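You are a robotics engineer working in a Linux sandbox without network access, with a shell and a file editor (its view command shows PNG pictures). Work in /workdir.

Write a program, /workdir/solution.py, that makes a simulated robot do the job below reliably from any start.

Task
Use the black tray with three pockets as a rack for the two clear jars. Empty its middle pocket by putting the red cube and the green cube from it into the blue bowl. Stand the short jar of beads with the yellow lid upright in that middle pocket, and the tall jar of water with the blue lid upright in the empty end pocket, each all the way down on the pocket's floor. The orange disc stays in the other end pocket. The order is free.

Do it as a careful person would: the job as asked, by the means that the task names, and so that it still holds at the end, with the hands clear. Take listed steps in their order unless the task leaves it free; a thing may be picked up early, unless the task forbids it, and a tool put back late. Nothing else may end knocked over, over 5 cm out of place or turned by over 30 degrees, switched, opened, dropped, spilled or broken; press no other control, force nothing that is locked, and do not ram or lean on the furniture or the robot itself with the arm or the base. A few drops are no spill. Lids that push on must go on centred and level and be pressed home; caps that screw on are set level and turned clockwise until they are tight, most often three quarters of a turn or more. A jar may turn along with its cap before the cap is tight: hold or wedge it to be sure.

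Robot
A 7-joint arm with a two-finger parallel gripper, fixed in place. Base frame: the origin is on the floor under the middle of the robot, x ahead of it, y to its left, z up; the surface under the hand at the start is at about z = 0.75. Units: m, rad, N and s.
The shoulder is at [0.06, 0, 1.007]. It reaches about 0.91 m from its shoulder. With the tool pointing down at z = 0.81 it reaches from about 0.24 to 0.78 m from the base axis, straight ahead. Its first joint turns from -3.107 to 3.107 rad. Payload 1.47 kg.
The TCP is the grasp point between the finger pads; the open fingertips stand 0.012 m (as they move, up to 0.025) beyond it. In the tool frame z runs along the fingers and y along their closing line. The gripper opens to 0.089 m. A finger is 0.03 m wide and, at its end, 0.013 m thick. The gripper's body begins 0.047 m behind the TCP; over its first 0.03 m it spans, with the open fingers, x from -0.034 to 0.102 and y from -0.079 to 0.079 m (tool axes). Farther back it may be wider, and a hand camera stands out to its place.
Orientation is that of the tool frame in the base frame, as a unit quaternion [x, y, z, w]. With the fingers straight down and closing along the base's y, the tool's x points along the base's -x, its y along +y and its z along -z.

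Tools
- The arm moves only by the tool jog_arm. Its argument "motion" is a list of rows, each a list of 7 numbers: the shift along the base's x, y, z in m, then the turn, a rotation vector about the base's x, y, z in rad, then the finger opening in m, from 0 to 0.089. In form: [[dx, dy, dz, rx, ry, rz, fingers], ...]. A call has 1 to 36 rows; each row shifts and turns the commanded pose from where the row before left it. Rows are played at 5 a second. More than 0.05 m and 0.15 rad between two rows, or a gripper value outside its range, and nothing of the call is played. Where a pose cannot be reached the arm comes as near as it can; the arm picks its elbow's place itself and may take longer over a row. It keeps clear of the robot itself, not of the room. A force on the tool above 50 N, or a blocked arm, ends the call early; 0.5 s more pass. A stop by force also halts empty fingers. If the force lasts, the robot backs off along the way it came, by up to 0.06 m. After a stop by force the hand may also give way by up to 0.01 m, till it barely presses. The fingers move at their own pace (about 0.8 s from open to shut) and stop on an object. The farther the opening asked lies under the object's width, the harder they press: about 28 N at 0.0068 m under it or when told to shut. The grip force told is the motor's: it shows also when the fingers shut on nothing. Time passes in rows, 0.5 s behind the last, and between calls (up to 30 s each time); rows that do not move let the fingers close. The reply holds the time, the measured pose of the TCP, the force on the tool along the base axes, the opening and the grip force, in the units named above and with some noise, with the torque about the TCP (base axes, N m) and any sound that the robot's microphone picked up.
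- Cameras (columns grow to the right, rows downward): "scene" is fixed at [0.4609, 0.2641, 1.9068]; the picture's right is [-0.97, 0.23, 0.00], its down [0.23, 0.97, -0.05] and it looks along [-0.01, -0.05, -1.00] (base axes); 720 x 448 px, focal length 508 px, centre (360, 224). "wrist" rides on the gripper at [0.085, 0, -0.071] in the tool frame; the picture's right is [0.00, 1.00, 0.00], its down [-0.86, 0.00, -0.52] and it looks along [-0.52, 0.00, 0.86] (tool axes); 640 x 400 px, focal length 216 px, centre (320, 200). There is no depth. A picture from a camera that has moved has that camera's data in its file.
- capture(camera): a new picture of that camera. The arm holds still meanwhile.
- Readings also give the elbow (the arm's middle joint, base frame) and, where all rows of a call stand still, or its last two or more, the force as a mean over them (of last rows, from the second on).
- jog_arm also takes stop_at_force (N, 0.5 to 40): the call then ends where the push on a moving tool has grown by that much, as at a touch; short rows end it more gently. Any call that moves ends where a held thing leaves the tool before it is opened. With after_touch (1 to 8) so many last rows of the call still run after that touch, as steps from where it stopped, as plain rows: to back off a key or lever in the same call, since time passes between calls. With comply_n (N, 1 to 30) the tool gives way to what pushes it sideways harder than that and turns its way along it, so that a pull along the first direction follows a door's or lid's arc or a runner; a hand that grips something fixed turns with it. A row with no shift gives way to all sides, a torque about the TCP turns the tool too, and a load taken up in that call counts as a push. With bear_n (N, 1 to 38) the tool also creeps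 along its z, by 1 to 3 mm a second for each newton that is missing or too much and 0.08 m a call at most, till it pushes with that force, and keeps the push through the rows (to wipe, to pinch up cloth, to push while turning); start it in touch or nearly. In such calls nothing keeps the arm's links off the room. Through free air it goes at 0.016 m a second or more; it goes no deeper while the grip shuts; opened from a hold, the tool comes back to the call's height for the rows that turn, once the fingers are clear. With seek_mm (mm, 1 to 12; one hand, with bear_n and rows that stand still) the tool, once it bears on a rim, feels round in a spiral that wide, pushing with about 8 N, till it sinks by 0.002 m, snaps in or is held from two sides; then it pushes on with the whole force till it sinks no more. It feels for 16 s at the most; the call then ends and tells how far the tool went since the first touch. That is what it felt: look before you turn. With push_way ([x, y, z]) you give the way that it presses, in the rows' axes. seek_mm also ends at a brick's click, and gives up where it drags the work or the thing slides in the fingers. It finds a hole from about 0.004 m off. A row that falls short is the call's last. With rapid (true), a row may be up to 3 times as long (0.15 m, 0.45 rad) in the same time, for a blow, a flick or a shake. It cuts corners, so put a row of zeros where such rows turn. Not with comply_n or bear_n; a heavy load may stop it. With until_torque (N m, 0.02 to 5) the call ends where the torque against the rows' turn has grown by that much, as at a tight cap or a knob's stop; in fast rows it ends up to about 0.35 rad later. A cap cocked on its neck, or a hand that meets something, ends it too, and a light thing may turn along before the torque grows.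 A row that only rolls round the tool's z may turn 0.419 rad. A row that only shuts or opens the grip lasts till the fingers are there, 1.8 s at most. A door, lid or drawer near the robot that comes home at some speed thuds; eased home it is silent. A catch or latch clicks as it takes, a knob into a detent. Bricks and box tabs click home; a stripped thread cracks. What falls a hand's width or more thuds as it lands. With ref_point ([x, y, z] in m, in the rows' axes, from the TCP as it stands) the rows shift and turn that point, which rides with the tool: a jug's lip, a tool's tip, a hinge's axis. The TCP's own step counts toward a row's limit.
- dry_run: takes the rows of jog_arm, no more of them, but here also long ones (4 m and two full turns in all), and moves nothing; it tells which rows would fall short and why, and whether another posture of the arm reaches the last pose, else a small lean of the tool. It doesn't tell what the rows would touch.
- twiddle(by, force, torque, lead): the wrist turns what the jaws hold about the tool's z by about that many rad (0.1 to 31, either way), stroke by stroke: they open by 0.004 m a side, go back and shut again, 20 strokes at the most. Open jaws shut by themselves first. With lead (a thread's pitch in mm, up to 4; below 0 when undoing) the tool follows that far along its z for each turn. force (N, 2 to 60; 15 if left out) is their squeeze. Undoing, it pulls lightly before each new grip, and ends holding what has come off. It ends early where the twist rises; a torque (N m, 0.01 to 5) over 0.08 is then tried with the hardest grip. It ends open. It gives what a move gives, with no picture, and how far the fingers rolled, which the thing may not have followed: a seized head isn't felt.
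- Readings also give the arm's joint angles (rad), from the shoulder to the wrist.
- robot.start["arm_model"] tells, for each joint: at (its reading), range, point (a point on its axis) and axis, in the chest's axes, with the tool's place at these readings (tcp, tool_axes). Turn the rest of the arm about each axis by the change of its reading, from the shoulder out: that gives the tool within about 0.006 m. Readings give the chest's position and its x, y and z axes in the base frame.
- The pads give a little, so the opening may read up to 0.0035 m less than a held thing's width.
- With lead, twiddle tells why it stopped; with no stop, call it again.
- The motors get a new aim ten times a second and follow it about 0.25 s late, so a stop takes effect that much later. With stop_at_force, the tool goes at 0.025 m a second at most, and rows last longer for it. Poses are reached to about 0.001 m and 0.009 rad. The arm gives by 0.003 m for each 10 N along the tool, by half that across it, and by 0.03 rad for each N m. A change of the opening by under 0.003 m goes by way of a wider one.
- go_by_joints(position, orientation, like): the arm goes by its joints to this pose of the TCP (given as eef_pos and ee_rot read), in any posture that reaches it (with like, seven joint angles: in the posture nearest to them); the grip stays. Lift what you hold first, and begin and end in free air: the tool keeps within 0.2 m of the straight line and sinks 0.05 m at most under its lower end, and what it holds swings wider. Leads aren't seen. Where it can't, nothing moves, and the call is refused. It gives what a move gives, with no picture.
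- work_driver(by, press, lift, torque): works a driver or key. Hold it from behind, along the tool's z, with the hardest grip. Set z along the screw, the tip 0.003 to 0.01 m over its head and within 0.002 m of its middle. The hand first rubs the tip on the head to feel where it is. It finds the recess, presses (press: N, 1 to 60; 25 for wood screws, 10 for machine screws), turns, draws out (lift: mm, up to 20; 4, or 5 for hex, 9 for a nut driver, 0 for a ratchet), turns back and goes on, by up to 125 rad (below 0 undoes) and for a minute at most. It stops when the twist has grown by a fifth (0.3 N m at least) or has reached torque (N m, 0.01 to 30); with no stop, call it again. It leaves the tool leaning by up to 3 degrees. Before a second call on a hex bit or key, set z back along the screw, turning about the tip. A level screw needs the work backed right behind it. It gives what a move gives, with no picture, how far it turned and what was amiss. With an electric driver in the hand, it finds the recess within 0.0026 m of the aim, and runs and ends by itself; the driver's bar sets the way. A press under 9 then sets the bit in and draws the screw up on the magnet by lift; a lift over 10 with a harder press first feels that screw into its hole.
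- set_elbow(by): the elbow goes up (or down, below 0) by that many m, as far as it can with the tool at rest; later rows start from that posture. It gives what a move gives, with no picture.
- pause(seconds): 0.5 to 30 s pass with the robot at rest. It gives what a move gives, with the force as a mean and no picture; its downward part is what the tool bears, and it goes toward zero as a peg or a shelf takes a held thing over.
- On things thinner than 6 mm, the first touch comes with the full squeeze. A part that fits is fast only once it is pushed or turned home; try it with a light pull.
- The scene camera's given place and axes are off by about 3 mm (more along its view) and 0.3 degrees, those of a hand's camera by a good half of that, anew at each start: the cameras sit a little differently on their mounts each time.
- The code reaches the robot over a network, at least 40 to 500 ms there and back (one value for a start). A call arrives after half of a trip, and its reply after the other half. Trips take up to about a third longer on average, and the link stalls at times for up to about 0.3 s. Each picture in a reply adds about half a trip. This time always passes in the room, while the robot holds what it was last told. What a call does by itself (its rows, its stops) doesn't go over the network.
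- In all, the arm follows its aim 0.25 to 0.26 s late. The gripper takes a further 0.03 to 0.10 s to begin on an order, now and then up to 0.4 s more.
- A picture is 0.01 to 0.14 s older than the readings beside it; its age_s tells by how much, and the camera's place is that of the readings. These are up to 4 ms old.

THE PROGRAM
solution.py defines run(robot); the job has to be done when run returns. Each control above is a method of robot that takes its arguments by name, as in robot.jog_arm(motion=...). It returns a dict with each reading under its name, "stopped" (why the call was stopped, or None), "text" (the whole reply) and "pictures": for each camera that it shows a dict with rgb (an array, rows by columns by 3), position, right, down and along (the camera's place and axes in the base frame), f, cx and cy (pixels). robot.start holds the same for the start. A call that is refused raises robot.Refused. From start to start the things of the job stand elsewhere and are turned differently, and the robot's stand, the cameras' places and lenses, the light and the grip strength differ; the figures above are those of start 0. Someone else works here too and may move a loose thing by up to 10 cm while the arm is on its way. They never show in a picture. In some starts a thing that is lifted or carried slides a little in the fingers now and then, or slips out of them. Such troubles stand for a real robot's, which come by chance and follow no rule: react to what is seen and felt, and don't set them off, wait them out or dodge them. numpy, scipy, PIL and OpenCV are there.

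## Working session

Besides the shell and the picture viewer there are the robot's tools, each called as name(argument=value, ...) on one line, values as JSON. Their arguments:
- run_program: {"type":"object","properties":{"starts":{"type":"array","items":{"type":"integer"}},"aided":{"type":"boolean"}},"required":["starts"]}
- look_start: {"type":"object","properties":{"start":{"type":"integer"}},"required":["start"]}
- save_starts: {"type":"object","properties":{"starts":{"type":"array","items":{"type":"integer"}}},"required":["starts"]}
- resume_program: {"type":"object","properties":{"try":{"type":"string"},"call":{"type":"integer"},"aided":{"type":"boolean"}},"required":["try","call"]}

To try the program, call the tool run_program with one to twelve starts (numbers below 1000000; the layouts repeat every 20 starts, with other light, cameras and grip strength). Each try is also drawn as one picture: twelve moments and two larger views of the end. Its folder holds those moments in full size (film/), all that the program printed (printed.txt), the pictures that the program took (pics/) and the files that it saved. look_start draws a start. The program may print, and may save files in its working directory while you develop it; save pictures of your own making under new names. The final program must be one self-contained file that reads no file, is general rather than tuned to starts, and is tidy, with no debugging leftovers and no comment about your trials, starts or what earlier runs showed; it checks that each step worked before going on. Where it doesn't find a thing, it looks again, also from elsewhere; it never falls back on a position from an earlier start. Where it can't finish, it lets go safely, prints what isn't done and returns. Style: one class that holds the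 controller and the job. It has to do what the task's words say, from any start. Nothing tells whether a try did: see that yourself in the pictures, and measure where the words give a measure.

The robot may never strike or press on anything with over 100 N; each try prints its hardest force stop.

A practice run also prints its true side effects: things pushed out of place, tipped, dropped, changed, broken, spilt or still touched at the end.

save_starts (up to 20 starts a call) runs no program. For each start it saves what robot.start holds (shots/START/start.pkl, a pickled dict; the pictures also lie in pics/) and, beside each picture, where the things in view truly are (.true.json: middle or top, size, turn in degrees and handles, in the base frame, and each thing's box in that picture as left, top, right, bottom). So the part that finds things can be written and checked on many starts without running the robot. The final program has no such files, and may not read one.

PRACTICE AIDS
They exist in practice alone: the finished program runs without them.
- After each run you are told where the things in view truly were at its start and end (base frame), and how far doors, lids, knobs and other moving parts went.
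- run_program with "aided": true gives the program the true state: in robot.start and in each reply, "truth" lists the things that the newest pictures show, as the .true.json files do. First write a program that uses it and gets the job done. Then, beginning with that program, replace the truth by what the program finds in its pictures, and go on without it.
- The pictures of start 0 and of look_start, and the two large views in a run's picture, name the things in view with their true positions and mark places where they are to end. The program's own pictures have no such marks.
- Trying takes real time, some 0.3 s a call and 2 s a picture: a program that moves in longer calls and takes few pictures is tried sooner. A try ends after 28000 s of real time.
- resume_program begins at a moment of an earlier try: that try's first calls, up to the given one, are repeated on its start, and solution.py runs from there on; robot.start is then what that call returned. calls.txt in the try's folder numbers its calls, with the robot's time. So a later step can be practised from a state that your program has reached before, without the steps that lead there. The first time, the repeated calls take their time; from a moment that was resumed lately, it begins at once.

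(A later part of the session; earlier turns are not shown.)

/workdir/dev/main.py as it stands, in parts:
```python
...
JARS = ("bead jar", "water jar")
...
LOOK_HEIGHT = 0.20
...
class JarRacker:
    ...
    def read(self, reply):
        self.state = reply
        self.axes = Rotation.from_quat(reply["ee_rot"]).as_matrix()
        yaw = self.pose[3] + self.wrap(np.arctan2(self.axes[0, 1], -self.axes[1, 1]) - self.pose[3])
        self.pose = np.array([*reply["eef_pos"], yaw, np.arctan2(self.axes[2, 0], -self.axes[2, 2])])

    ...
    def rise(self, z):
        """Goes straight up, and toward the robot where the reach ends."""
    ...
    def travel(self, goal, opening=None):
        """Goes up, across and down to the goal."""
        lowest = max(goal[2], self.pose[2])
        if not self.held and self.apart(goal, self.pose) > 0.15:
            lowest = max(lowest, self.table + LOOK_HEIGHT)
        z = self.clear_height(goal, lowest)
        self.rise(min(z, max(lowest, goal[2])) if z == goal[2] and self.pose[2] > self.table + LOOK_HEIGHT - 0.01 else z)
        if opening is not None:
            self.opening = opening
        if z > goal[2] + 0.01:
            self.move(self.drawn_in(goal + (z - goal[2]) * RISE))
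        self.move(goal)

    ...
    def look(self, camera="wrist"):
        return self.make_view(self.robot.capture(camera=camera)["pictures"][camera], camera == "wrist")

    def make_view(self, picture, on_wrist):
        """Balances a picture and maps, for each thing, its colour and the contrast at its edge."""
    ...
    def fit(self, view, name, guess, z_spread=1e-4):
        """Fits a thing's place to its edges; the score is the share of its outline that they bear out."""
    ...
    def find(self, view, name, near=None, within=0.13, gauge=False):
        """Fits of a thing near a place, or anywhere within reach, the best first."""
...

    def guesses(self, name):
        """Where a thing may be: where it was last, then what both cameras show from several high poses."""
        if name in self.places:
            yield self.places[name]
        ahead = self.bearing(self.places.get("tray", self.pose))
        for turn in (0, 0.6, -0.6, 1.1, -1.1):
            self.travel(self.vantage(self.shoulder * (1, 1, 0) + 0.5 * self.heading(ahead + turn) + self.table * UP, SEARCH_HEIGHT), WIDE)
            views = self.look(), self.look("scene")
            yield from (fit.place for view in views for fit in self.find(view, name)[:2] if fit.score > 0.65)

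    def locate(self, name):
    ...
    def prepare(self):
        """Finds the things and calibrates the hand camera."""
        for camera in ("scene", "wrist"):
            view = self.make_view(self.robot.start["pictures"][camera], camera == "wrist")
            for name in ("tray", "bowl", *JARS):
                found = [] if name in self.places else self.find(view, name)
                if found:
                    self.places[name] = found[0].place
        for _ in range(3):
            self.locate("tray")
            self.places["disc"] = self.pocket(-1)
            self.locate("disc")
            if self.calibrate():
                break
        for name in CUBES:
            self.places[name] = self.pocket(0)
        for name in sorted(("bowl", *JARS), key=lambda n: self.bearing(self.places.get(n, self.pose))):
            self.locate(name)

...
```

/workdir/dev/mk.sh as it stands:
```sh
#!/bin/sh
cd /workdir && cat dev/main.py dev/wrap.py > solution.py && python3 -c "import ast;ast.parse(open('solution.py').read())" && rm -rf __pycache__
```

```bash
cd /workdir && cat dev/main.py dev/wrap.py > solution.py && python3 -c "import ast;ast.parse(open('solution.py').read())" && rm -rf __pycache__
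EOF
chmod +x dev/mk.sh; dev/mk.sh; wc -l dev/main.py
cat > dev/u1.py <<'EOF'
from common import *
import sys, time, importlib, main
from types import SimpleNamespace as NS
np.set_printoptions(precision=0,suppress=True,linewidth=170)
TR={'tray':'black sorting tray','bowl':'sample bowl','bead jar':'bead jar','water jar':'water jar'}
for i in range(int(sys.argv[1]),int(sys.argv[2])):
    s=load(i); j=main.JarRacker(NS(start=s)); T=layout_truth(i); out=[]; t0=time.time(); bad=False
    for cam in ('scene','wrist'):
        v=j.make_view(s['pictures'][cam],cam=='wrist')
        for n in TR:
            F=j.find(v,n)
            if F:
                tr=trayframe(i)[0] if n=='tray' else np.array(T[TR[n]][0]['centre'])
                e=np.linalg.norm(F[0].place[:2]-tr[:2])*1000
                out.append(f"{cam[0]}:{n[:4]} {e:.0f}/{F[0].score:.2f}"+('***' if e>25 else '')+(f'+{len(F)-1}' if len(F)>1 else ''))
            elif cam=='scene': out.append(f's:{n[:4]} --')
    if any('*' in o or '--' in o for o in out): print(i,' '.join(out),round(time.time()-t0,1))
EOF
cd dev && (python3 u1.py 0 30 > /tmp/a.txt 2>&1 & python3 u1.py 30 60 > /tmp/b.txt 2>&1; wait; cat /tmp/a.txt /tmp/b.txt)
```

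```text
875 dev/main.py
5 s:tray 2/0.96 s:bowl 2/0.92 s:bead 3/0.96 s:wate 4/0.97 w:tray 5/1.00 w:bowl 1/0.82 w:bead 3/0.98 w:wate 899/0.61*** 2.1
9 s:tray 9/1.00 s:bowl 7/0.88 s:bead 8/0.97 s:wate 10/0.98 w:tray 2/1.00 w:bead 4/0.94 w:wate 339/0.76***+1 2.3
11 s:tray 9/1.00 s:bowl 11/0.87 s:bead -- s:wate 9/0.98 w:tray 2/1.00 w:bowl 3/0.91 w:wate 6/0.89 2.4
13 s:tray 1/0.92 s:bowl 1/0.91 s:bead 1/0.99 s:wate 1/0.97 w:tray 2/1.00 w:bowl 408/0.51*** w:bead 2/0.98 2.3
17 s:tray -- s:bowl 6/0.80 s:bead 10/0.97 s:wate 8/0.97 w:tray 5/1.00 w:bowl 2/0.71 2.0
23 s:tray 10/1.00 s:bowl 9/0.93 s:bead 8/0.94 s:wate 9/0.96 w:tray 3/1.00 w:bowl 5/0.92 w:bead 2/0.98 w:wate 368/0.75*** 2.3
25 s:tray 10/1.00 s:bowl 12/0.92 s:bead 8/0.95 s:wate 7/0.96 w:tray 1/1.00 w:bowl 795/0.67*** w:wate 3/0.93 2.0
28 s:tray -- s:bowl 10/0.78 s:bead 5/0.95 s:wate 6/0.97 w:tray 2/1.00 w:bowl 2/0.68 w:bead 1/0.99 w:wate 2/0.89 1.9
31 s:tray 2/1.00 s:bowl 0/0.90 s:bead 1/0.97 s:wate 3/0.96 w:tray 7/1.00 w:bowl 156/0.51*** w:bead 4/0.96 1.8
36 s:tray 3/1.00 s:bowl 1/0.89 s:bead 3/0.98 s:wate -- w:tray 1/1.00 w:bowl 8/0.89 w:wate 6/0.95+1 2.4
37 s:tray 5/1.00 s:bowl 5/0.78 s:bead 3/0.97 s:wate 7/0.96 w:tray 1/1.00 w:bowl 6/0.81 w:wate 900/0.64*** 2.3
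42 s:tray 4/1.00 s:bowl 3/0.91 s:bead 1/0.98 s:wate 4/0.96 w:tray 5/1.00 w:bowl 59/0.55*** w:bead 11/0.95 w:wate 1/0.90+1 2.4
57 s:tray 6/1.00 s:bowl 7/0.84 s:bead 6/0.97 s:wate 6/0.96 w:tray 2/1.00 w:bowl 958/0.68*** w:wate 6/0.95 2.2
```

```bash
cd /workdir && python3 - <<'EOF'
import re
s=open('dev/main.py').read()
s=s.replace("        self.rise(min(z, max(lowest, goal[2])) if z == goal[2] and self.pose[2] > self.table + LOOK_HEIGHT - 0.01 else z)\n","        self.rise(z)\n")
s=s.replace('''    def guesses(self, name):''','''    def candidates(self, views, name):
        """Places anywhere within reach where these views clearly show the thing, the likeliest first."""
        fits = [fit for view in views for fit in self.find(view, name) if fit.score > 0.77]
        return [fit.place for fit in sorted(fits, key=lambda fit: -fit.score)]

    def guesses(self, name):''')
s=s.replace('''            views = self.look(), self.look("scene")
            yield from (fit.place for view in views for fit in self.find(view, name)[:2] if fit.score > 0.65)
''','''            yield from self.candidates([self.look(), self.look("scene")], name)[:2]
''')
s=s.replace('''        for camera in ("scene", "wrist"):
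            view = self.make_view(self.robot.start["pictures"][camera], camera == "wrist")
            for name in ("tray", "bowl", *JARS):
                found = [] if name in self.places else self.find(view, name)
                if found:
                    self.places[name] = found[0].place
''','''        views = [self.make_view(picture, camera == "wrist") for camera, picture in self.robot.start["pictures"].items()]
        for name in ("tray", "bowl", *JARS):
            for place in self.candidates(views, name)[:1]:
                self.places[name] = place
''')
open('dev/main.py','w').write(s)
EOF
dev/mk.sh
```

```text
(no output)
```

run_program(starts=[4,9], aided=true)

```text
start 4: the program ran to its end; ended at 178 s after 109 calls; force stops 0; side effects: none; picture: runs/008_start4/film.png
truly, at the start (base frame, m): wooden cube middle [0.56, 0.277, 0.766], turned -45.0 degrees; sample bowl middle [0.594, 0.673, 0.773], turned -104.0 degrees; wooden cube middle [0.529, 0.246, 0.766], turned -45.0 degrees; bead jar middle [0.204, 0.552, 0.796], turned 34.0 degrees; sorting tray middle compartment top [0.544, 0.262, 0.753], turned -45.0 degrees; water jar middle [0.881, 0.006, 0.824], turned 75.0 degrees; sorting tray right compartment top [0.596, 0.209, 0.753], turned -45.0 degrees; disc piece middle [0.493, 0.314, 0.756], turned -45.0 degrees; black sorting tray middle [0.544, 0.262, 0.766], turned -45.0 degrees
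truly, at the end (base frame, m): wooden cube middle [0.596, 0.658, 0.769], turned -97.0 degrees; sample bowl middle [0.594, 0.673, 0.773], turned -104.0 degrees; wooden cube middle [0.594, 0.687, 0.771], turned -12.0 degrees; bead jar middle [0.543, 0.262, 0.8], turned 2.0 degrees; water jar middle [0.597, 0.209, 0.828], turned 119.0 degrees; water jar lid middle [0.597, 0.209, 0.898], turned 119.0 degrees; bead jar lid middle [0.543, 0.262, 0.843], turned 2.0 degrees; black sorting tray middle [0.544, 0.262, 0.766], turned -45.0 degrees; disc piece middle [0.493, 0.314, 0.756], turned -45.0 degrees; sponge middle [0.672, 0.432, 0.766]; trainer mains plug middle [0.782, 0.35, 0.795], turned -45.0 degrees
truly, parts that move: left latch lever turns from 0 (shut) to 110 (open) degrees: -0 at the start, -0 to -0 on the way, -0 at the end; carrying handle turns from 0 (shut) to 90 (open) degrees: -0 at the start, -0 to -0 on the way, -0 at the end; ribbon cable turns from -70 (shut) to 70 (open) degrees: 0 at the start, 0 to 0 on the way, 0 at the end; left latch loop turns from 0 (shut) to 170 (open) degrees: 0 at the start, 0 to 0 on the way, 0 at the end; bottom right parts cabinet drawer slides from 0 (shut) to 125 (open) mm: 0 at the start, 0 to 0 on the way, 0 at the end; bottom middle parts cabinet drawer slides from 0 (shut) to 125 (open) mm: 0 at the start, 0 to 0 on the way, 0 at the end; bottom left parts cabinet drawer slides from 0 (shut) to 125 (open) mm: 0 at the start, 0 to 0 on the way, 0 at the end
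Done: both cubes are in the bowl and both jars stand in their pockets.

start 9: the program ran to its end; ended at 542 s after 330 calls; force stops 0; side effects: bead bowl tipped; bead bowl was pushed out of place; sorting tray was pushed out of place; cube was dropped, not set down; sorting tray was dropped, not set down; picture: runs/008_start9/film.png
truly, at the start (base frame, m): wooden cube middle [0.525, 0.171, 0.766], turned -45.0 degrees; sample bowl middle [0.452, 0.41, 0.773], turned 68.0 degrees; wooden cube middle [0.493, 0.14, 0.766], turned -45.0 degrees; bead jar middle [0.539, 0.27, 0.796], turned 21.0 degrees; sorting tray middle compartment top [0.509, 0.156, 0.753], turned -45.0 degrees; water jar middle [0.746, 0.082, 0.824], turned 102.0 degrees; sorting tray right compartment top [0.561, 0.103, 0.753], turned -45.0 degrees
truly, at the end (base frame, m): wooden cube middle [0.454, 0.423, 0.771], turned -142.0 degrees; sample bowl middle [0.471, 0.425, 0.798], turned 98.0 degrees; wooden cube middle [0.313, 0.362, 0.768], turned 16.0 degrees; bead jar middle [0.539, 0.27, 0.796], turned 21.0 degrees; sorting tray middle compartment top [0.326, 0.376, 0.755], turned 39.0 degrees; water jar middle [0.387, 0.421, 0.832], turned -137.0 degrees; sorting tray right compartment top [0.384, 0.422, 0.757], turned 39.0 degrees; bead jar lid middle [0.539, 0.27, 0.839], turned 21.0 degrees
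truly, parts that move: left latch lever turns from 0 (shut) to 110 (open) degrees: -0 at the start, -0 to -0 on the way, -0 at the end; left latch loop turns from 0 (shut) to 170 (open) degrees: 0 at the start, 0 to 0 on the way, 0 at the end
Trouble: the bowl does not stay put.
Trouble: the hand met something on its way to the green cube.
Trouble: the hand met something on its way to the green cube.
Trouble: the hand met something on its way to the green cube.
Trouble: the hand met something on its way to the green cube.
Trouble: the hand met something on its way to the green cube.
Trouble: the pocket for the bead jar is not empty.
Trouble: the pocket for the bead jar is not empty.
Trouble: the pocket for the bead jar is not empty.
Trouble: the pocket for the bead jar is not empty.
Trouble: the pocket for the bead jar is not empty.
Trouble: the pocket for the bead jar is not empty.
Trouble: the water jar was not found.
Trouble: the water jar was not found.
Trouble: the water jar was not found.
Trouble: the water jar was not found.
Trouble: the water jar was not found.
Trouble: the water jar was not found.
Trouble: the bowl was not found.
Not done: the green cube is not in the bowl.
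Not done: the bead jar is not in its pocket.
Not done: the water jar is not in its pocket.
```

```bash
cd /workdir && grep -n "ATTEMPT\|TROUBLE\|MOVED" runs/008_start9/log.txt | head -30 | cut -c1-170; awk '/ATTEMPT green/{c++} c==1' runs/008_start9/log.txt | cut -c1-190 | head -90
```

```text
49:ATTEMPT red cube
78:  MOVED wooden cube [-0.084  0.227  0.062] to [0.441, 0.398, 0.828] tilt 7 tcp [0.442 0.399 0.85 ] held red cube
90:  MOVED wooden cube [ 0.021  0.02  -0.058] to [0.462, 0.418, 0.77] tilt 0 tcp [0.438 0.394 0.95 ] held None
97:ATTEMPT green cube
126:  MOVED wooden cube [-0.02  -0.018  0.063] to [0.442, 0.4, 0.833] tilt 0 tcp [0.443 0.398 0.851] held green cube
127:  MOVED black sorting tray [-0.091  0.266  0.066] to [0.418, 0.422, 0.832] tilt 0 tcp [0.443 0.398 0.851] held green cube
128:  MOVED disc piece [-0.091  0.163  0.067] to [0.366, 0.371, 0.823] tilt 0 tcp [0.443 0.398 0.851] held green cube
133:  MOVED wooden cube [-0.008 -0.009  0.101] to [0.434, 0.391, 0.934] tilt 31 tcp [0.428 0.383 0.949] held green cube
134:  MOVED black sorting tray [-0.007 -0.008  0.101] to [0.411, 0.414, 0.933] tilt 31 tcp [0.428 0.383 0.949] held green cube
135:  MOVED disc piece [-0.006 -0.007  0.057] to [0.36, 0.364, 0.88] tilt 31 tcp [0.428 0.383 0.949] held green cube
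140:  MOVED wooden cube [0.017 0.008 0.004] to [0.479, 0.426, 0.774] tilt 38 tcp [0.498 0.154 1.081] held green cube
141:  MOVED wooden cube [-0.15  -0.057  0.005] to [0.312, 0.361, 0.775] tilt 92 tcp [0.498 0.154 1.081] held green cube
142:  MOVED sample bowl [0.033 0.021 0.012] to [0.486, 0.432, 0.785] tilt 38 tcp [0.498 0.154 1.081] held green cube
143:  MOVED black sorting tray [-0.086 -0.038 -0.157] to [0.325, 0.376, 0.776] tilt 5 tcp [0.498 0.154 1.081] held green cube
144:  MOVED disc piece [-0.111 -0.034 -0.121] to [0.249, 0.33, 0.759] tilt 5 tcp [0.498 0.154 1.081] held green cube
193:TROUBLE the bowl does not stay put
200:ATTEMPT green cube
228:TROUBLE the hand met something on its way to the green cube
229:ATTEMPT green cube
232:  MOVED wooden cube [-0.023 -0.004 -0.003] to [0.456, 0.422, 0.771] tilt 114 tcp [0.293 0.333 0.951] held None
233:  MOVED wooden cube [ 0.001  0.    -0.006] to [0.313, 0.361, 0.769] tilt 91 tcp [0.293 0.333 0.951] held None
234:  MOVED sample bowl [-0.013 -0.006  0.013] to [0.473, 0.426, 0.798] tilt 68 tcp [0.293 0.333 0.951] held None
235:  MOVED black sorting tray [ 0.001 -0.001 -0.007] to [0.326, 0.375, 0.769] tilt 1 tcp [0.293 0.333 0.951] held None
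253:TROUBLE the hand met something on its way to the green cube
254:ATTEMPT green cube
274:TROUBLE the hand met something on its way to the green cube
275:ATTEMPT green cube
295:TROUBLE the hand met something on its way to the green cube
296:ATTEMPT green cube
316:TROUBLE the hand met something on its way to the green cube
ATTEMPT green cube
44 move<travel<locate 9 t 74.2 [0.461, 0.1202, 0.9508] j [0.1, -0.5, 0.2, 2.7, 0.3, 0.3, -0.2] F [1.1, 0.3, -0.6] g 0.0882  
45 PIC 13 wrist observe<locate<attempt
   see! green cube [0.4942 0.1395 0.77   0.8   ] 0.92 err [ 1.2 -0.5]
   see tray [ 0.5097  0.1561  0.7461 -0.7815] 1.0 err [0.7 0.1]
   see bowl [0.4531 0.4091 0.7503 0.    ] 0.81 err [ 0.1 -1.9]
   see bead jar [ 0.5379  0.2643  0.7575 -0.    ] 0.98 err [-1.1 -5.7]
   miss water jar
   see disc [ 0.4575  0.2081  0.754  -0.    ] 0.89 err [0.5 0.1]
   see red cube [0.4629 0.4051 0.7682 0.8132] 0.82 err [  0.9 -12.9]
   plan {'score': 0.0025, 'room': 0.0037, 'pose': [0.4913, 0.1365, 0.8008, -0.7708, 0.0], 'gap': 0.05}
46 move<travel<descend_to 14 t 78.3 [0.4912, 0.1372, 0.95] j [-0.4, -0.0, 0.7, 2.1, 0.0, 1.0, 1.1] F [0.3, -0.4, -0.1] g 0.0496  
47 move<travel<descend_to 4 t 79.8 [0.4914, 0.1371, 0.8403] j [-0.3, 0.2, 0.6, 2.3, -0.1, 0.7, 1.2] F [0.8, -0.6, -0.1] g 0.0496  
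48 PIC 14 wrist observe<confirm<descend_to
   see! green cube [0.4943 0.1409 0.7538 0.7964] 0.94 err [1.3 0.9]
   see tray [ 0.5099  0.1569  0.7486 -0.7831] 1.0 err [0.9 0.9]
   miss bowl
   see bead jar [0.5388 0.246  0.7575 0.    ] 0.93 err [ -0.2 -24. ]
   miss water jar
   see disc [0.4569 0.2094 0.754  0.    ] 0.81 err [-0.1  1.4]
   miss red cube
49 move<descend_to<pick 1 t 81.5 [0.4909, 0.1373, 0.8208] j [-0.4, 0.2, 0.7, 2.3, -0.2, 0.7, 1.2] F [0.2, -0.6, 0.1] g 0.0496  
50 shift<lower<pick 2 t 83.5 [0.4899, 0.1377, 0.7849] j [-0.3, 0.3, 0.6, 2.3, -0.3, 0.6, 1.3] F [-1.0, -0.2, -0.1] g 0.0496  
51 set_fingers<grasp<pick 1 t 89.2 [0.4899, 0.1375, 0.7852] j [-0.3, 0.3, 0.6, 2.3, -0.3, 0.6, 1.3] F [-0.1, 0.1, -0.4] g 0.0276  
52 shift<rise<bowl_cube 4 t 90.6 [0.4906, 0.1384, 0.8495] j [-0.4, 0.1, 0.7, 2.3, -0.1, 0.8, 1.2] F [-0.8, 0.0, -1.4] g 0.0276  
   plan {'score': 0.003, 'room': 0.0608, 'pose': [0.4531, 0.4091, 0.8003, 0.8053, 0.0], 'gap': 0.035}
53 shift<rise<travel 4 t 92.1 [0.4903, 0.1382, 0.9112] j [-0.4, 0.0, 0.7, 2.2, -0.0, 0.9, 1.1] F [-0.1, -0.2, -1.8] g 0.0276  
54 move<travel<bowl_cube 18 t 96.5 [0.4428, 0.3976, 0.909] j [0.0, 0.5, 0.9, 1.8, -0.4, 1.1, 0.3] F [0.6, 0.0, -0.8] g 0.0276  
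55 move<travel<bowl_cube 4 t 98.7 [0.4427, 0.3983, 0.8511] j [0.1, 0.6, 0.9, 1.8, -0.5, 1.0, 0.3] F [-0.2, 0.3, -1.0] g 0.0276  
  MOVED wooden cube [-0.02  -0.018  0.063] to [0.442, 0.4, 0.833] tilt 0 tcp [0.443 0.398 0.851] held green cube
  MOVED black sorting tray [-0.091  0.266  0.066] to [0.418, 0.422, 0.832] tilt 0 tcp [0.443 0.398 0.851] held green cube
  MOVED disc piece [-0.091  0.163  0.067] to [0.366, 0.371, 0.823] tilt 0 tcp [0.443 0.398 0.851] held green cube
56 PIC 15 wrist observe<bowl_cube<attempt
   miss! bowl
57 shift<rise<travel 6 t 100.8 [0.444, 0.3988, 0.9515] j [0.0, 0.4, 0.9, 1.7, -0.4, 1.2, 0.3] F [-0.9, 0.0, -1.4] g 0.0276  
58 move<travel<locate 7 t 103.0 [0.4283, 0.3831, 0.9494] j [-0.3, -0.1, 1.1, 2.4, 0.3, 0.3, -0.2] F [-1.0, -0.4, -1.7] g 0.0276  
  MOVED wooden cube [-0.008 -0.009  0.101] to [0.434, 0.391, 0.934] tilt 31 tcp [0.428 0.383 0.949] held green cube
  MOVED black sorting tray [-0.007 -0.008  0.101] to [0.411, 0.414, 0.933] tilt 31 tcp [0.428 0.383 0.949] held green cube
  MOVED disc piece [-0.006 -0.007  0.057] to [0.36, 0.364, 0.88] tilt 31 tcp [0.428 0.383 0.949] held green cube
59 PIC 16 wrist observe<locate<bowl_cube
   miss! bowl
60 shift<rise<travel 7 t 105.5 [0.4282, 0.3834, 1.0806] j [-0.2, -0.3, 0.9, 2.1, 0.4, 0.7, -0.3] F [0.0, 0.7, -1.0] g 0.0276  
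61 move<travel<guesses 13 t 108.7 [0.4981, 0.1542, 1.0807] j [-0.3, -0.5, 0.6, 2.3, 0.5, 0.8, -0.3] F [0.6, 0.4, -0.7] g 0.0886  [('heard', 'thud, thud, thud')]
  MOVED wooden cube [0.017 0.008 0.004] to [0.479, 0.426, 0.774] tilt 38 tcp [0.498 0.154 1.081] held green cube
  MOVED wooden cube [-0.15  -0.057  0.005] to [0.312, 0.361, 0.775] tilt 92 tcp [0.498 0.154 1.081] held green cube
  MOVED sample bowl [0.033 0.021 0.012] to [0.486, 0.432, 0.785] tilt 38 tcp [0.498 0.154 1.081] held green cube
  MOVED black sorting tray [-0.086 -0.038 -0.157] to [0.325, 0.376, 0.776] tilt 5 tcp [0.498 0.154 1.081] held green cube
  MOVED disc piece [-0.111 -0.034 -0.121] to [0.249, 0.33, 0.759] tilt 5 tcp [0.498 0.154 1.081] held green cube
62 PIC 17 wrist guesses<locate<bowl_cube
63 PIC 18 scene guesses<locate<bowl_cube
64 move<travel<guesses 15 t 114.6 [0.3351, 0.3743, 1.0808] j [0.0, -0.6, 0.7, 2.3, 0.7, 0.8, -0.5] F [0.2, 0.1, 0.6] g 0.0886  
65 PIC 19 wrist guesses<locate<bowl_cube
66 PIC 20 scene guesses<locate<bowl_cube
67 move<travel<locate 7 t 119.8 [0.4566, 0.4049, 1.0792] j [-0.4, -0.2, 1.1, 2.0, 0.3, 0.7, -0.2] F [0.4, -0.6, -0.2] g 0.0886  
68 move<travel<locate 7 t 122.5 [0.4567, 0.4077, 0.9526] j [-0.3, 0.1, 1.1, 2.2, -0.4, 0.3, 0.3] F [-0.4, -0.1, 0.0] g 0.0886  
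69 PIC 21 wrist observe<locate<bowl_cube
   see! bowl [0.4741 0.4261 0.7503 0.    ] 0.66 err [-11.9  -5.9]
   see bead jar [0.5376 0.2768 0.7575 0.    ] 0.98 err [-1.4  6.8]
   miss disc
   see red cube [0.4712 0.4227 0.7682 0.964 ] 0.88 err [-7.8 -3.3]
   plan {'score': 0.003, 'room': 0.0403, 'pose': [0.4741, 0.4261, 0.8003, 0.7997, 0.0], 'gap': 0.035}
70 move<travel<bowl_cube 7 t 125.2 [0.4642, 0.4147, 0.9516] j [0.1, 0.6, 0.9, 1.6, -0.5, 1.2, 0.3] F [-0.1, -0.7, -1.0] g 0.0886  
71 move<travel<bowl_cube 6 t 127.0 [0.4639, 0.4152, 0.8505] j [0.1, 0.7, 0.9, 1.7, -0.6, 1.0, 0.4] F [-0.2, 0.0, -0.3] g 0.0886  
72 PIC 22 wrist observe<bowl_cube<attempt
   miss! bowl
73 shift<rise<travel 6 t 129.9 [0.4633, 0.4154, 0.9498] j [0.1, 0.6, 0.9, 1.6, -0.5, 1.2, 0.3] F [-0.3, 0.4, 0.2] g 0.0886  
74 move<travel<locate 7 t 132.7 [0.4486, 0.4019, 0.951] j [-0.4, 0.1, 1.2, 2.3, -0.3, 0.3, 0.2] F [-0.1, -0.3, 0.1] g 0.0886  
75 PIC 23 wrist observe<locate<bowl_cube
   see! bowl [0.4751 0.4271 0.7503 0.    ] 0.68 err [-10.9  -4.9]
   see bead jar [ 0.5377  0.2769  0.7575 -0.    ] 0.98 err [-1.3  6.9]
   miss disc
   see red cube [0.4738 0.4229 0.7682 1.1304] 0.77 err [-5.2 -3.1]
   plan {'score': 0.003, 'room': 0.0407, 'pose': [0.4751, 0.4271, 0.8003, 0.7996, 0.0], 'gap': 0.035}
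76 move<travel<bowl_cube 7 t 135.1 [0.4648, 0.416, 0.9499] j [0.1, 0.6, 0.9, 1.6, -0.5, 1.3, 0.3] F [-0.2, 1.0, 0.2] g 0.0886  
77 move<travel<bowl_cube 6 t 136.9 [0.4648, 0.4161, 0.851] j [0.1, 0.7, 0.9, 1.7, -0.6, 1.0, 0.4] F [-0.2, -0.3, -0.2] g 0.0886  
78 PIC 24 wrist observe<bowl_cube<attempt
   miss! bowl
79 shift<rise<travel 6 t 139.0 [0.4648, 0.4165, 0.9504] j [0.1, 0.6, 0.9, 1.6, -0.5, 1.3, 0.3] F [0.4, 0.0, 0.2] g 0.0886  
80 move<travel<locate 7 t 141.0 [0.4505, 0.4016, 0.9501] j [-0.4, 0.1, 1.2, 2.3, -0.3, 0.3, 0.2] F [-0.1, 0.6, 0.4] g 0.0886  
81 PIC 25 wrist observe<locate<bowl_cube
   see! bowl [0.4761 0.4261 0.7503 0.    ] 0.65 err [-9.9 -5.9]
   see bead jar [ 0.5374  0.2764  0.7575 -0.    ] 0.98 err [-1.6  6.4]
   miss disc
   see red cube [0.4733 0.4227 0.7682 1.1261] 0.81 err [-5.7 -3.3]
   plan {'score': 0.003, 'room': 0.0398, 'pose': [0.4761, 0.4261, 0.8003, 0.7973, 0.0], 'gap': 0.035}
82 move<travel<bowl_cube 7 t 143.5 [0.4656, 0.4155, 0.9502] j [0.1, 0.6, 0.9, 1.6, -0.5, 1.3, 0.3] F [-0.3, 0.3, 0.3] g 0.0886  
83 move<travel<bowl_cube 6 t 145.5 [0.4653, 0.416, 0.8502] j [0.1, 0.7, 0.9, 1.7, -0.6, 1.0, 0.4] F [0.4, 0.0, -0.5] g 0.0886  
84 PIC 26 wrist observe<bowl_cube<attempt
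   miss! bowl
85 shift<rise<travel 6 t 147.7 [0.465, 0.4162, 0.9509] j [0.1, 0.6, 1.0, 1.6, -0.5, 1.3, 0.3] F [0.2, -1.1, 0.8] g 0.0886  
```

```bash
cd /workdir && grep -v "^[0-9]* \(move\|shift\|set_f\)" runs/008_start4/log.txt | cut -c1-150 | head -120; grep "shift<lower\|END" runs/008_start4/log.txt | cut -c1-200; grep calib runs/008_start9/log.txt | grep -v "move\|PIC\|shift"
```

```text
3 PIC 0 wrist observe<locate<prepare
   see! tray [ 0.541   0.2629  0.75   -0.7852] 0.99 err [-3.   0.9]
5 PIC 1 wrist observe<locate<prepare
   see! disc [0.4892 0.3146 0.7535 0.    ] 0.94 err [-3.8  0.6]
   see tray [ 0.5411  0.2621  0.75   -0.7854] 1.0 err [-2.9  0.1]
7 PIC 2 wrist calibrate<calibrate<prepare
9 PIC 3 wrist calibrate<calibrate<prepare
11 PIC 4 wrist calibrate<calibrate<prepare
14 PIC 5 wrist calibrate<calibrate<prepare
   calib True [ 0.8 -2.2  0.  -1.3 -2.2 -0.2] 0.7518
17 PIC 6 wrist observe<locate<prepare
   see! water jar [0.8811 0.0068 0.7518 0.    ] 0.98 err [0.1 0.8]
20 PIC 7 wrist observe<locate<prepare
   see! bowl [0.5939 0.6739 0.7518 0.    ] 0.94 err [-0.1  0.9]
22 PIC 8 wrist observe<locate<prepare
   see! bead jar [0.2043 0.5529 0.7518 0.    ] 0.99 err [0.3 0.9]
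ATTEMPT red cube
24 PIC 9 wrist observe<locate<attempt
   see! red cube [0.5598 0.2779 0.7553 0.7886] 0.9 err [-0.2  0.9]
   see tray [ 0.5441  0.2627  0.7505 -0.7855] 0.97 err [0.1 0.7]
   see disc [0.492  0.3153 0.7553 0.    ] 0.93 err [-1.   1.3]
   see green cube [0.5285 0.247  0.7553 0.7847] 0.94 err [-0.5  1. ]
   plan {'score': 0.0026, 'room': 0.0035, 'pose': [0.5598, 0.2779, 0.7862, 0.7886, 0.0], 'gap': 0.034}
27 PIC 10 wrist observe<confirm<descend_to
   see! red cube [0.5606 0.2783 0.7553 0.7888] 0.88 err [0.6 1.3]
   see tray [ 0.5447  0.2629  0.751  -0.7848] 1.0 err [0.7 0.9]
   see disc [0.4924 0.3156 0.7553 0.    ] 0.98 err [-0.6  1.6]
   see green cube [0.529  0.2472 0.7553 0.7881] 0.86 err [0.  1.2]
   plan {'score': 0.0021, 'room': 0.1224, 'pose': [0.5939, 0.6739, 0.8018, 0.9008, 0.91], 'gap': 0.035}
  MOVED wooden cube [0.01  0.365 0.072] to [0.57, 0.642, 0.838] tilt 52 tcp [0.561 0.631 0.851] held red cube
33 PIC 11 wrist observe<bowl_cube<attempt
   see! bowl [0.5929 0.6729 0.7518 0.    ] 0.9 err [-1.1 -0.1]
  MOVED wooden cube [ 0.025  0.019 -0.069] to [0.595, 0.661, 0.769] tilt 90 tcp [0.56  0.632 0.951] held None
40 PIC 12 wrist observe<locate<attempt
   see! red cube [0.5946 0.6618 0.7518 1.4447] 0.97 err [-0.4  0.8]
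   see bowl [0.5939 0.6739 0.7518 0.    ] 0.94 err [-0.1  0.9]
ATTEMPT green cube
42 PIC 13 wrist observe<locate<attempt
   see! green cube [0.5284 0.247  0.7553 0.7906] 0.94 err [-0.6  1. ]
   see tray [ 0.544   0.2628  0.7503 -0.7852] 1.0 err [0.  0.8]
   see disc [0.492  0.3152 0.7553 0.    ] 0.95 err [-1.   1.2]
   plan {'score': 0.0026, 'room': 0.0038, 'pose': [0.5284, 0.247, 0.7862, 0.7906, 0.0], 'gap': 0.034}
45 PIC 14 wrist observe<confirm<descend_to
   see! green cube [0.5288 0.2472 0.7553 0.7948] 0.95 err [-0.2  1.2]
   see tray [ 0.5445  0.263   0.7513 -0.7853] 1.0 err [0.5 1. ]
   see disc [0.4921 0.3157 0.7553 0.    ] 0.98 err [-0.9  1.7]
   plan {'score': 0.0021, 'room': 0.1223, 'pose': [0.5939, 0.6739, 0.8018, 0.9008, 0.91], 'gap': 0.035}
  MOVED wooden cube [-0.025 -0.018  0.071] to [0.57, 0.643, 0.84] tilt 52 tcp [0.56  0.631 0.852] held green cube
51 PIC 15 wrist observe<bowl_cube<attempt
   see! bowl [0.5929 0.6729 0.7518 0.    ] 0.91 err [-1.1 -0.1]
   miss red cube
  MOVED wooden cube [-0.001  0.026  0.002] to [0.594, 0.687, 0.771] tilt 9 tcp [0.549 0.636 0.951] held None
58 PIC 16 wrist observe<locate<attempt
   see! green cube [0.5947 0.6866 0.7518 1.3533] 0.96 err [ 0.7 -0.4]
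   see bowl [0.5939 0.6739 0.7518 0.    ] 0.94 err [-0.1  0.9]
   see red cube [0.597  0.6587 0.7518 1.4398] 0.96 err [1.  0.7]
ATTEMPT bead jar
60 PIC 17 wrist observe<locate<attempt
   see! tray [ 0.5439  0.2628  0.7517 -0.7855] 0.99 err [-0.1  0.8]
   see disc [0.492  0.3151 0.7553 0.    ] 0.94 err [-1.   1.1]
62 PIC 18 wrist observe<locate<attempt
   see! bead jar [ 0.204   0.553   0.7518 -0.    ] 0.99 err [0. 1.]
   plan {'score': 0.003, 'room': 0.2422, 'pose': [0.204, 0.553, 0.8148, 1.3159, 0.0], 'gap': 0.089}
65 PIC 19 wrist observe<confirm<descend_to
   see! bead jar [0.2046 0.5547 0.7527 0.    ] 0.91 err [0.6 2.7]
   plan {'score': 0.0029, 'room': 0.015, 'pose': [0.5439, 0.2628, 0.8182, 0.7853, 0.0033], 'gap': 0.0663}
  MOVED bead jar [ 0.338 -0.29   0.06 ] to [0.542, 0.262, 0.856] tilt 1 tcp [0.543 0.263 0.875] held bead jar
71 PIC 20 wrist observe<rack_jar<attempt
  held [ -1.   -1.3 -19.2] tilt 1
   see! tray [ 0.5447  0.2631  0.751  -0.7858] 1.0 err [0.7 1.1]
   see disc [0.4925 0.3156 0.7553 0.    ] 0.98 err [-0.5  1.6]
   plan {'score': 0.0029, 'room': 0.015, 'pose': [0.5447, 0.2631, 0.8175, 0.785, 0.0033], 'gap': 0.0663}
  MOVED bead jar [ 0.001  0.    -0.056] to [0.543, 0.262, 0.8] tilt 0 tcp [0.514 0.247 0.952] held None
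80 PIC 21 wrist observe<locate<attempt
   see! bead jar [ 0.5435  0.2625  0.7653 -0.    ] 0.98 err [0.5 0.5]
   see tray [ 0.5441  0.263   0.7517 -0.7855] 1.0 err [0.1 1. ]
   see disc [0.4922 0.3154 0.7553 0.    ] 0.94 err [-0.8  1.4]
ATTEMPT water jar
82 PIC 22 wrist observe<locate<attempt
   see! tray [ 0.5439  0.2629  0.7517 -0.7855] 1.0 err [-0.1  0.9]
   see disc [0.492  0.3153 0.7553 0.    ] 0.94 err [-1.   1.3]
   see bead jar [ 0.5434  0.2622  0.7653 -0.    ] 0.98 err [0.4 0.2]
85 PIC 23 wrist observe<locate<attempt
   see! water jar [ 0.8811  0.0067  0.7518 -0.    ] 0.98 err [0.1 0.7]
   plan {'score': 0.0024, 'room': 0.1946, 'pose': [0.8811, 0.0067, 0.8718, 0.0082, 0.63], 'gap': 0.089}
88 PIC 24 wrist observe<confirm<descend_to
   see! water jar [0.8811 0.0067 0.7518 0.    ] 0.99 err [0.1 0.7]
   plan {'score': -0.0037, 'room': -0.003, 'pose': [0.5962, 0.2106, 0.8752, 0.7853, 0.6239], 'gap': 0.0676}
  MOVED water jar [-0.285  0.206  0.06 ] to [0.596, 0.212, 0.884] tilt 0 tcp [0.596 0.212 0.932] held water jar
94 PIC 25 wrist observe<rack_jar<attempt
  held [  0.4  -0.1 -48.3] tilt 0
   see! tray [ 0.5439  0.2622  0.7518 -0.7882] 1.0 err [-0.1  0.2]
   see disc [0.4915 0.3155 0.7553 0.    ] 0.67 err [-1.5  1.5]
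   miss bead jar
   plan {'score': -0.0032, 'room': -0.0024, 'pose': [0.5961, 0.2097, 0.8753, 0.7826, 0.6239], 'gap': 0.0676}
  MOVED water jar [ 0.001 -0.003 -0.056] to [0.597, 0.209, 0.828] tilt 0 tcp [0.563 0.199 0.982] held None
103 PIC 26 wrist observe<locate<attempt
   see! water jar [ 0.5962  0.2099  0.7604 -0.    ] 0.98 err [-0.8  0.9]
   see tray [ 0.5443  0.2622  0.7518 -0.7838] 0.97 err [0.3 0.2]
   miss disc
   see bead jar [0.5449 0.2607 0.7653 0.    ] 0.97 err [ 1.9 -1.3]
106 PIC 27 wrist observe<locate<inspect
   see! bowl [0.5949 0.6729 0.7518 0.    ] 0.93 err [ 0.9 -0.1]
   see red cube [0.5967 0.6589 0.7518 1.4446] 0.96 err [0.7 0.9]
   see green cube [0.594  0.6869 0.7518 1.358 ] 0.95 err [-0.  -0.1]
108 PIC 28 wrist observe<locate<inspect
   see! bead jar [0.5432 0.2622 0.7651 0.    ] 0.98 err [0.2 0.2]
   see tray [ 0.5444  0.2623  0.7518 -0.7855] 1.0 err [0.4 0.3]
   see disc [ 0.492   0.3153  0.7554 -0.    ] 0.94 err [-1.   1.3]
   see water jar [0.5957 0.2106 0.7572 0.    ] 0.97 err [-1.3  1.6]
END {'green cube', 'water jar', 'red cube', 'bead jar'} 10.926066306
29 shift<lower<pick 2 t 56.9 [0.5603, 0.2785, 0.7854] j [0.5, 0.6, 0.1, 1.8, -0.0, 0.8, -0.3] F [-0.3, 0.0, 1.0] g 0.0344  
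35 shift<lower<bowl_cube 3 t 67.6 [0.5915, 0.6724, 0.8049] j [0.9, 1.3, 0.0, 0.9, -0.1, 0.0, 0.0] F [-1.1, 0.9, -0.9] g 0.0251  
47 shift<lower<pick 2 t 84.5 [0.5291, 0.2472, 0.7859] j [0.7, 0.5, -0.2, 2.0, 0.2, 0.7, -0.4] F [0.9, -0.1, 0.6] g 0.0344  
53 shift<lower<bowl_cube 3 t 95.9 [0.5815, 0.6763, 0.8093] j [1.0, 1.3, -0.1, 1.0, 0.3, 0.0, -0.2] F [0.0, -0.1, 0.9] g 0.025 stopped in row 3: the force on the tool changed by as much a 
67 shift<lower<pick 3 t 116.2 [0.2039, 0.5544, 0.8152] j [1.5, 0.5, -0.2, 1.8, 0.1, 0.8, -0.1] F [-0.6, -0.4, -0.7] g 0.0888  
73 shift<lower<rack_jar 1 t 127.3 [0.5455, 0.2629, 0.8531] j [0.9, 0.4, -0.5, 1.9, 0.2, 0.9, -0.5] F [0.0, -0.3, -0.9] g 0.0583  
75 shift<lower<rack_jar 3 t 130.5 [0.5446, 0.2626, 0.8195] j [0.9, 0.5, -0.5, 1.9, 0.3, 0.8, -0.5] F [0.0, -0.7, 1.3] g 0.0583 stopped in row 3: the force on the tool changed by as much a 
90 shift<lower<pick 2 t 148.9 [0.8809, 0.0058, 0.872] j [0.3, 1.1, -0.5, 1.0, 0.7, 0.5, -0.3] F [0.7, 0.2, 0.3] g 0.089  
96 shift<lower<rack_jar 1 t 159.2 [0.5962, 0.2091, 0.9109] j [0.4, 0.2, -0.1, 2.2, 0.9, 0.3, -1.2] F [0.2, -0.5, -2.9] g 0.0596  
98 shift<lower<rack_jar 3 t 162.4 [0.5965, 0.2096, 0.8762] j [0.4, 0.2, -0.0, 2.2, 1.1, 0.3, -1.4] F [-0.1, -0.8, -2.3] g 0.0596 stopped in row 3: the force on the tool changed by as much a 
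END {'green cube', 'water jar', 'red cube', 'bead jar'} 10.926066306
   calib True [-0.  -2.6 -0.  -1.  -0.7  0. ] 0.7503
```

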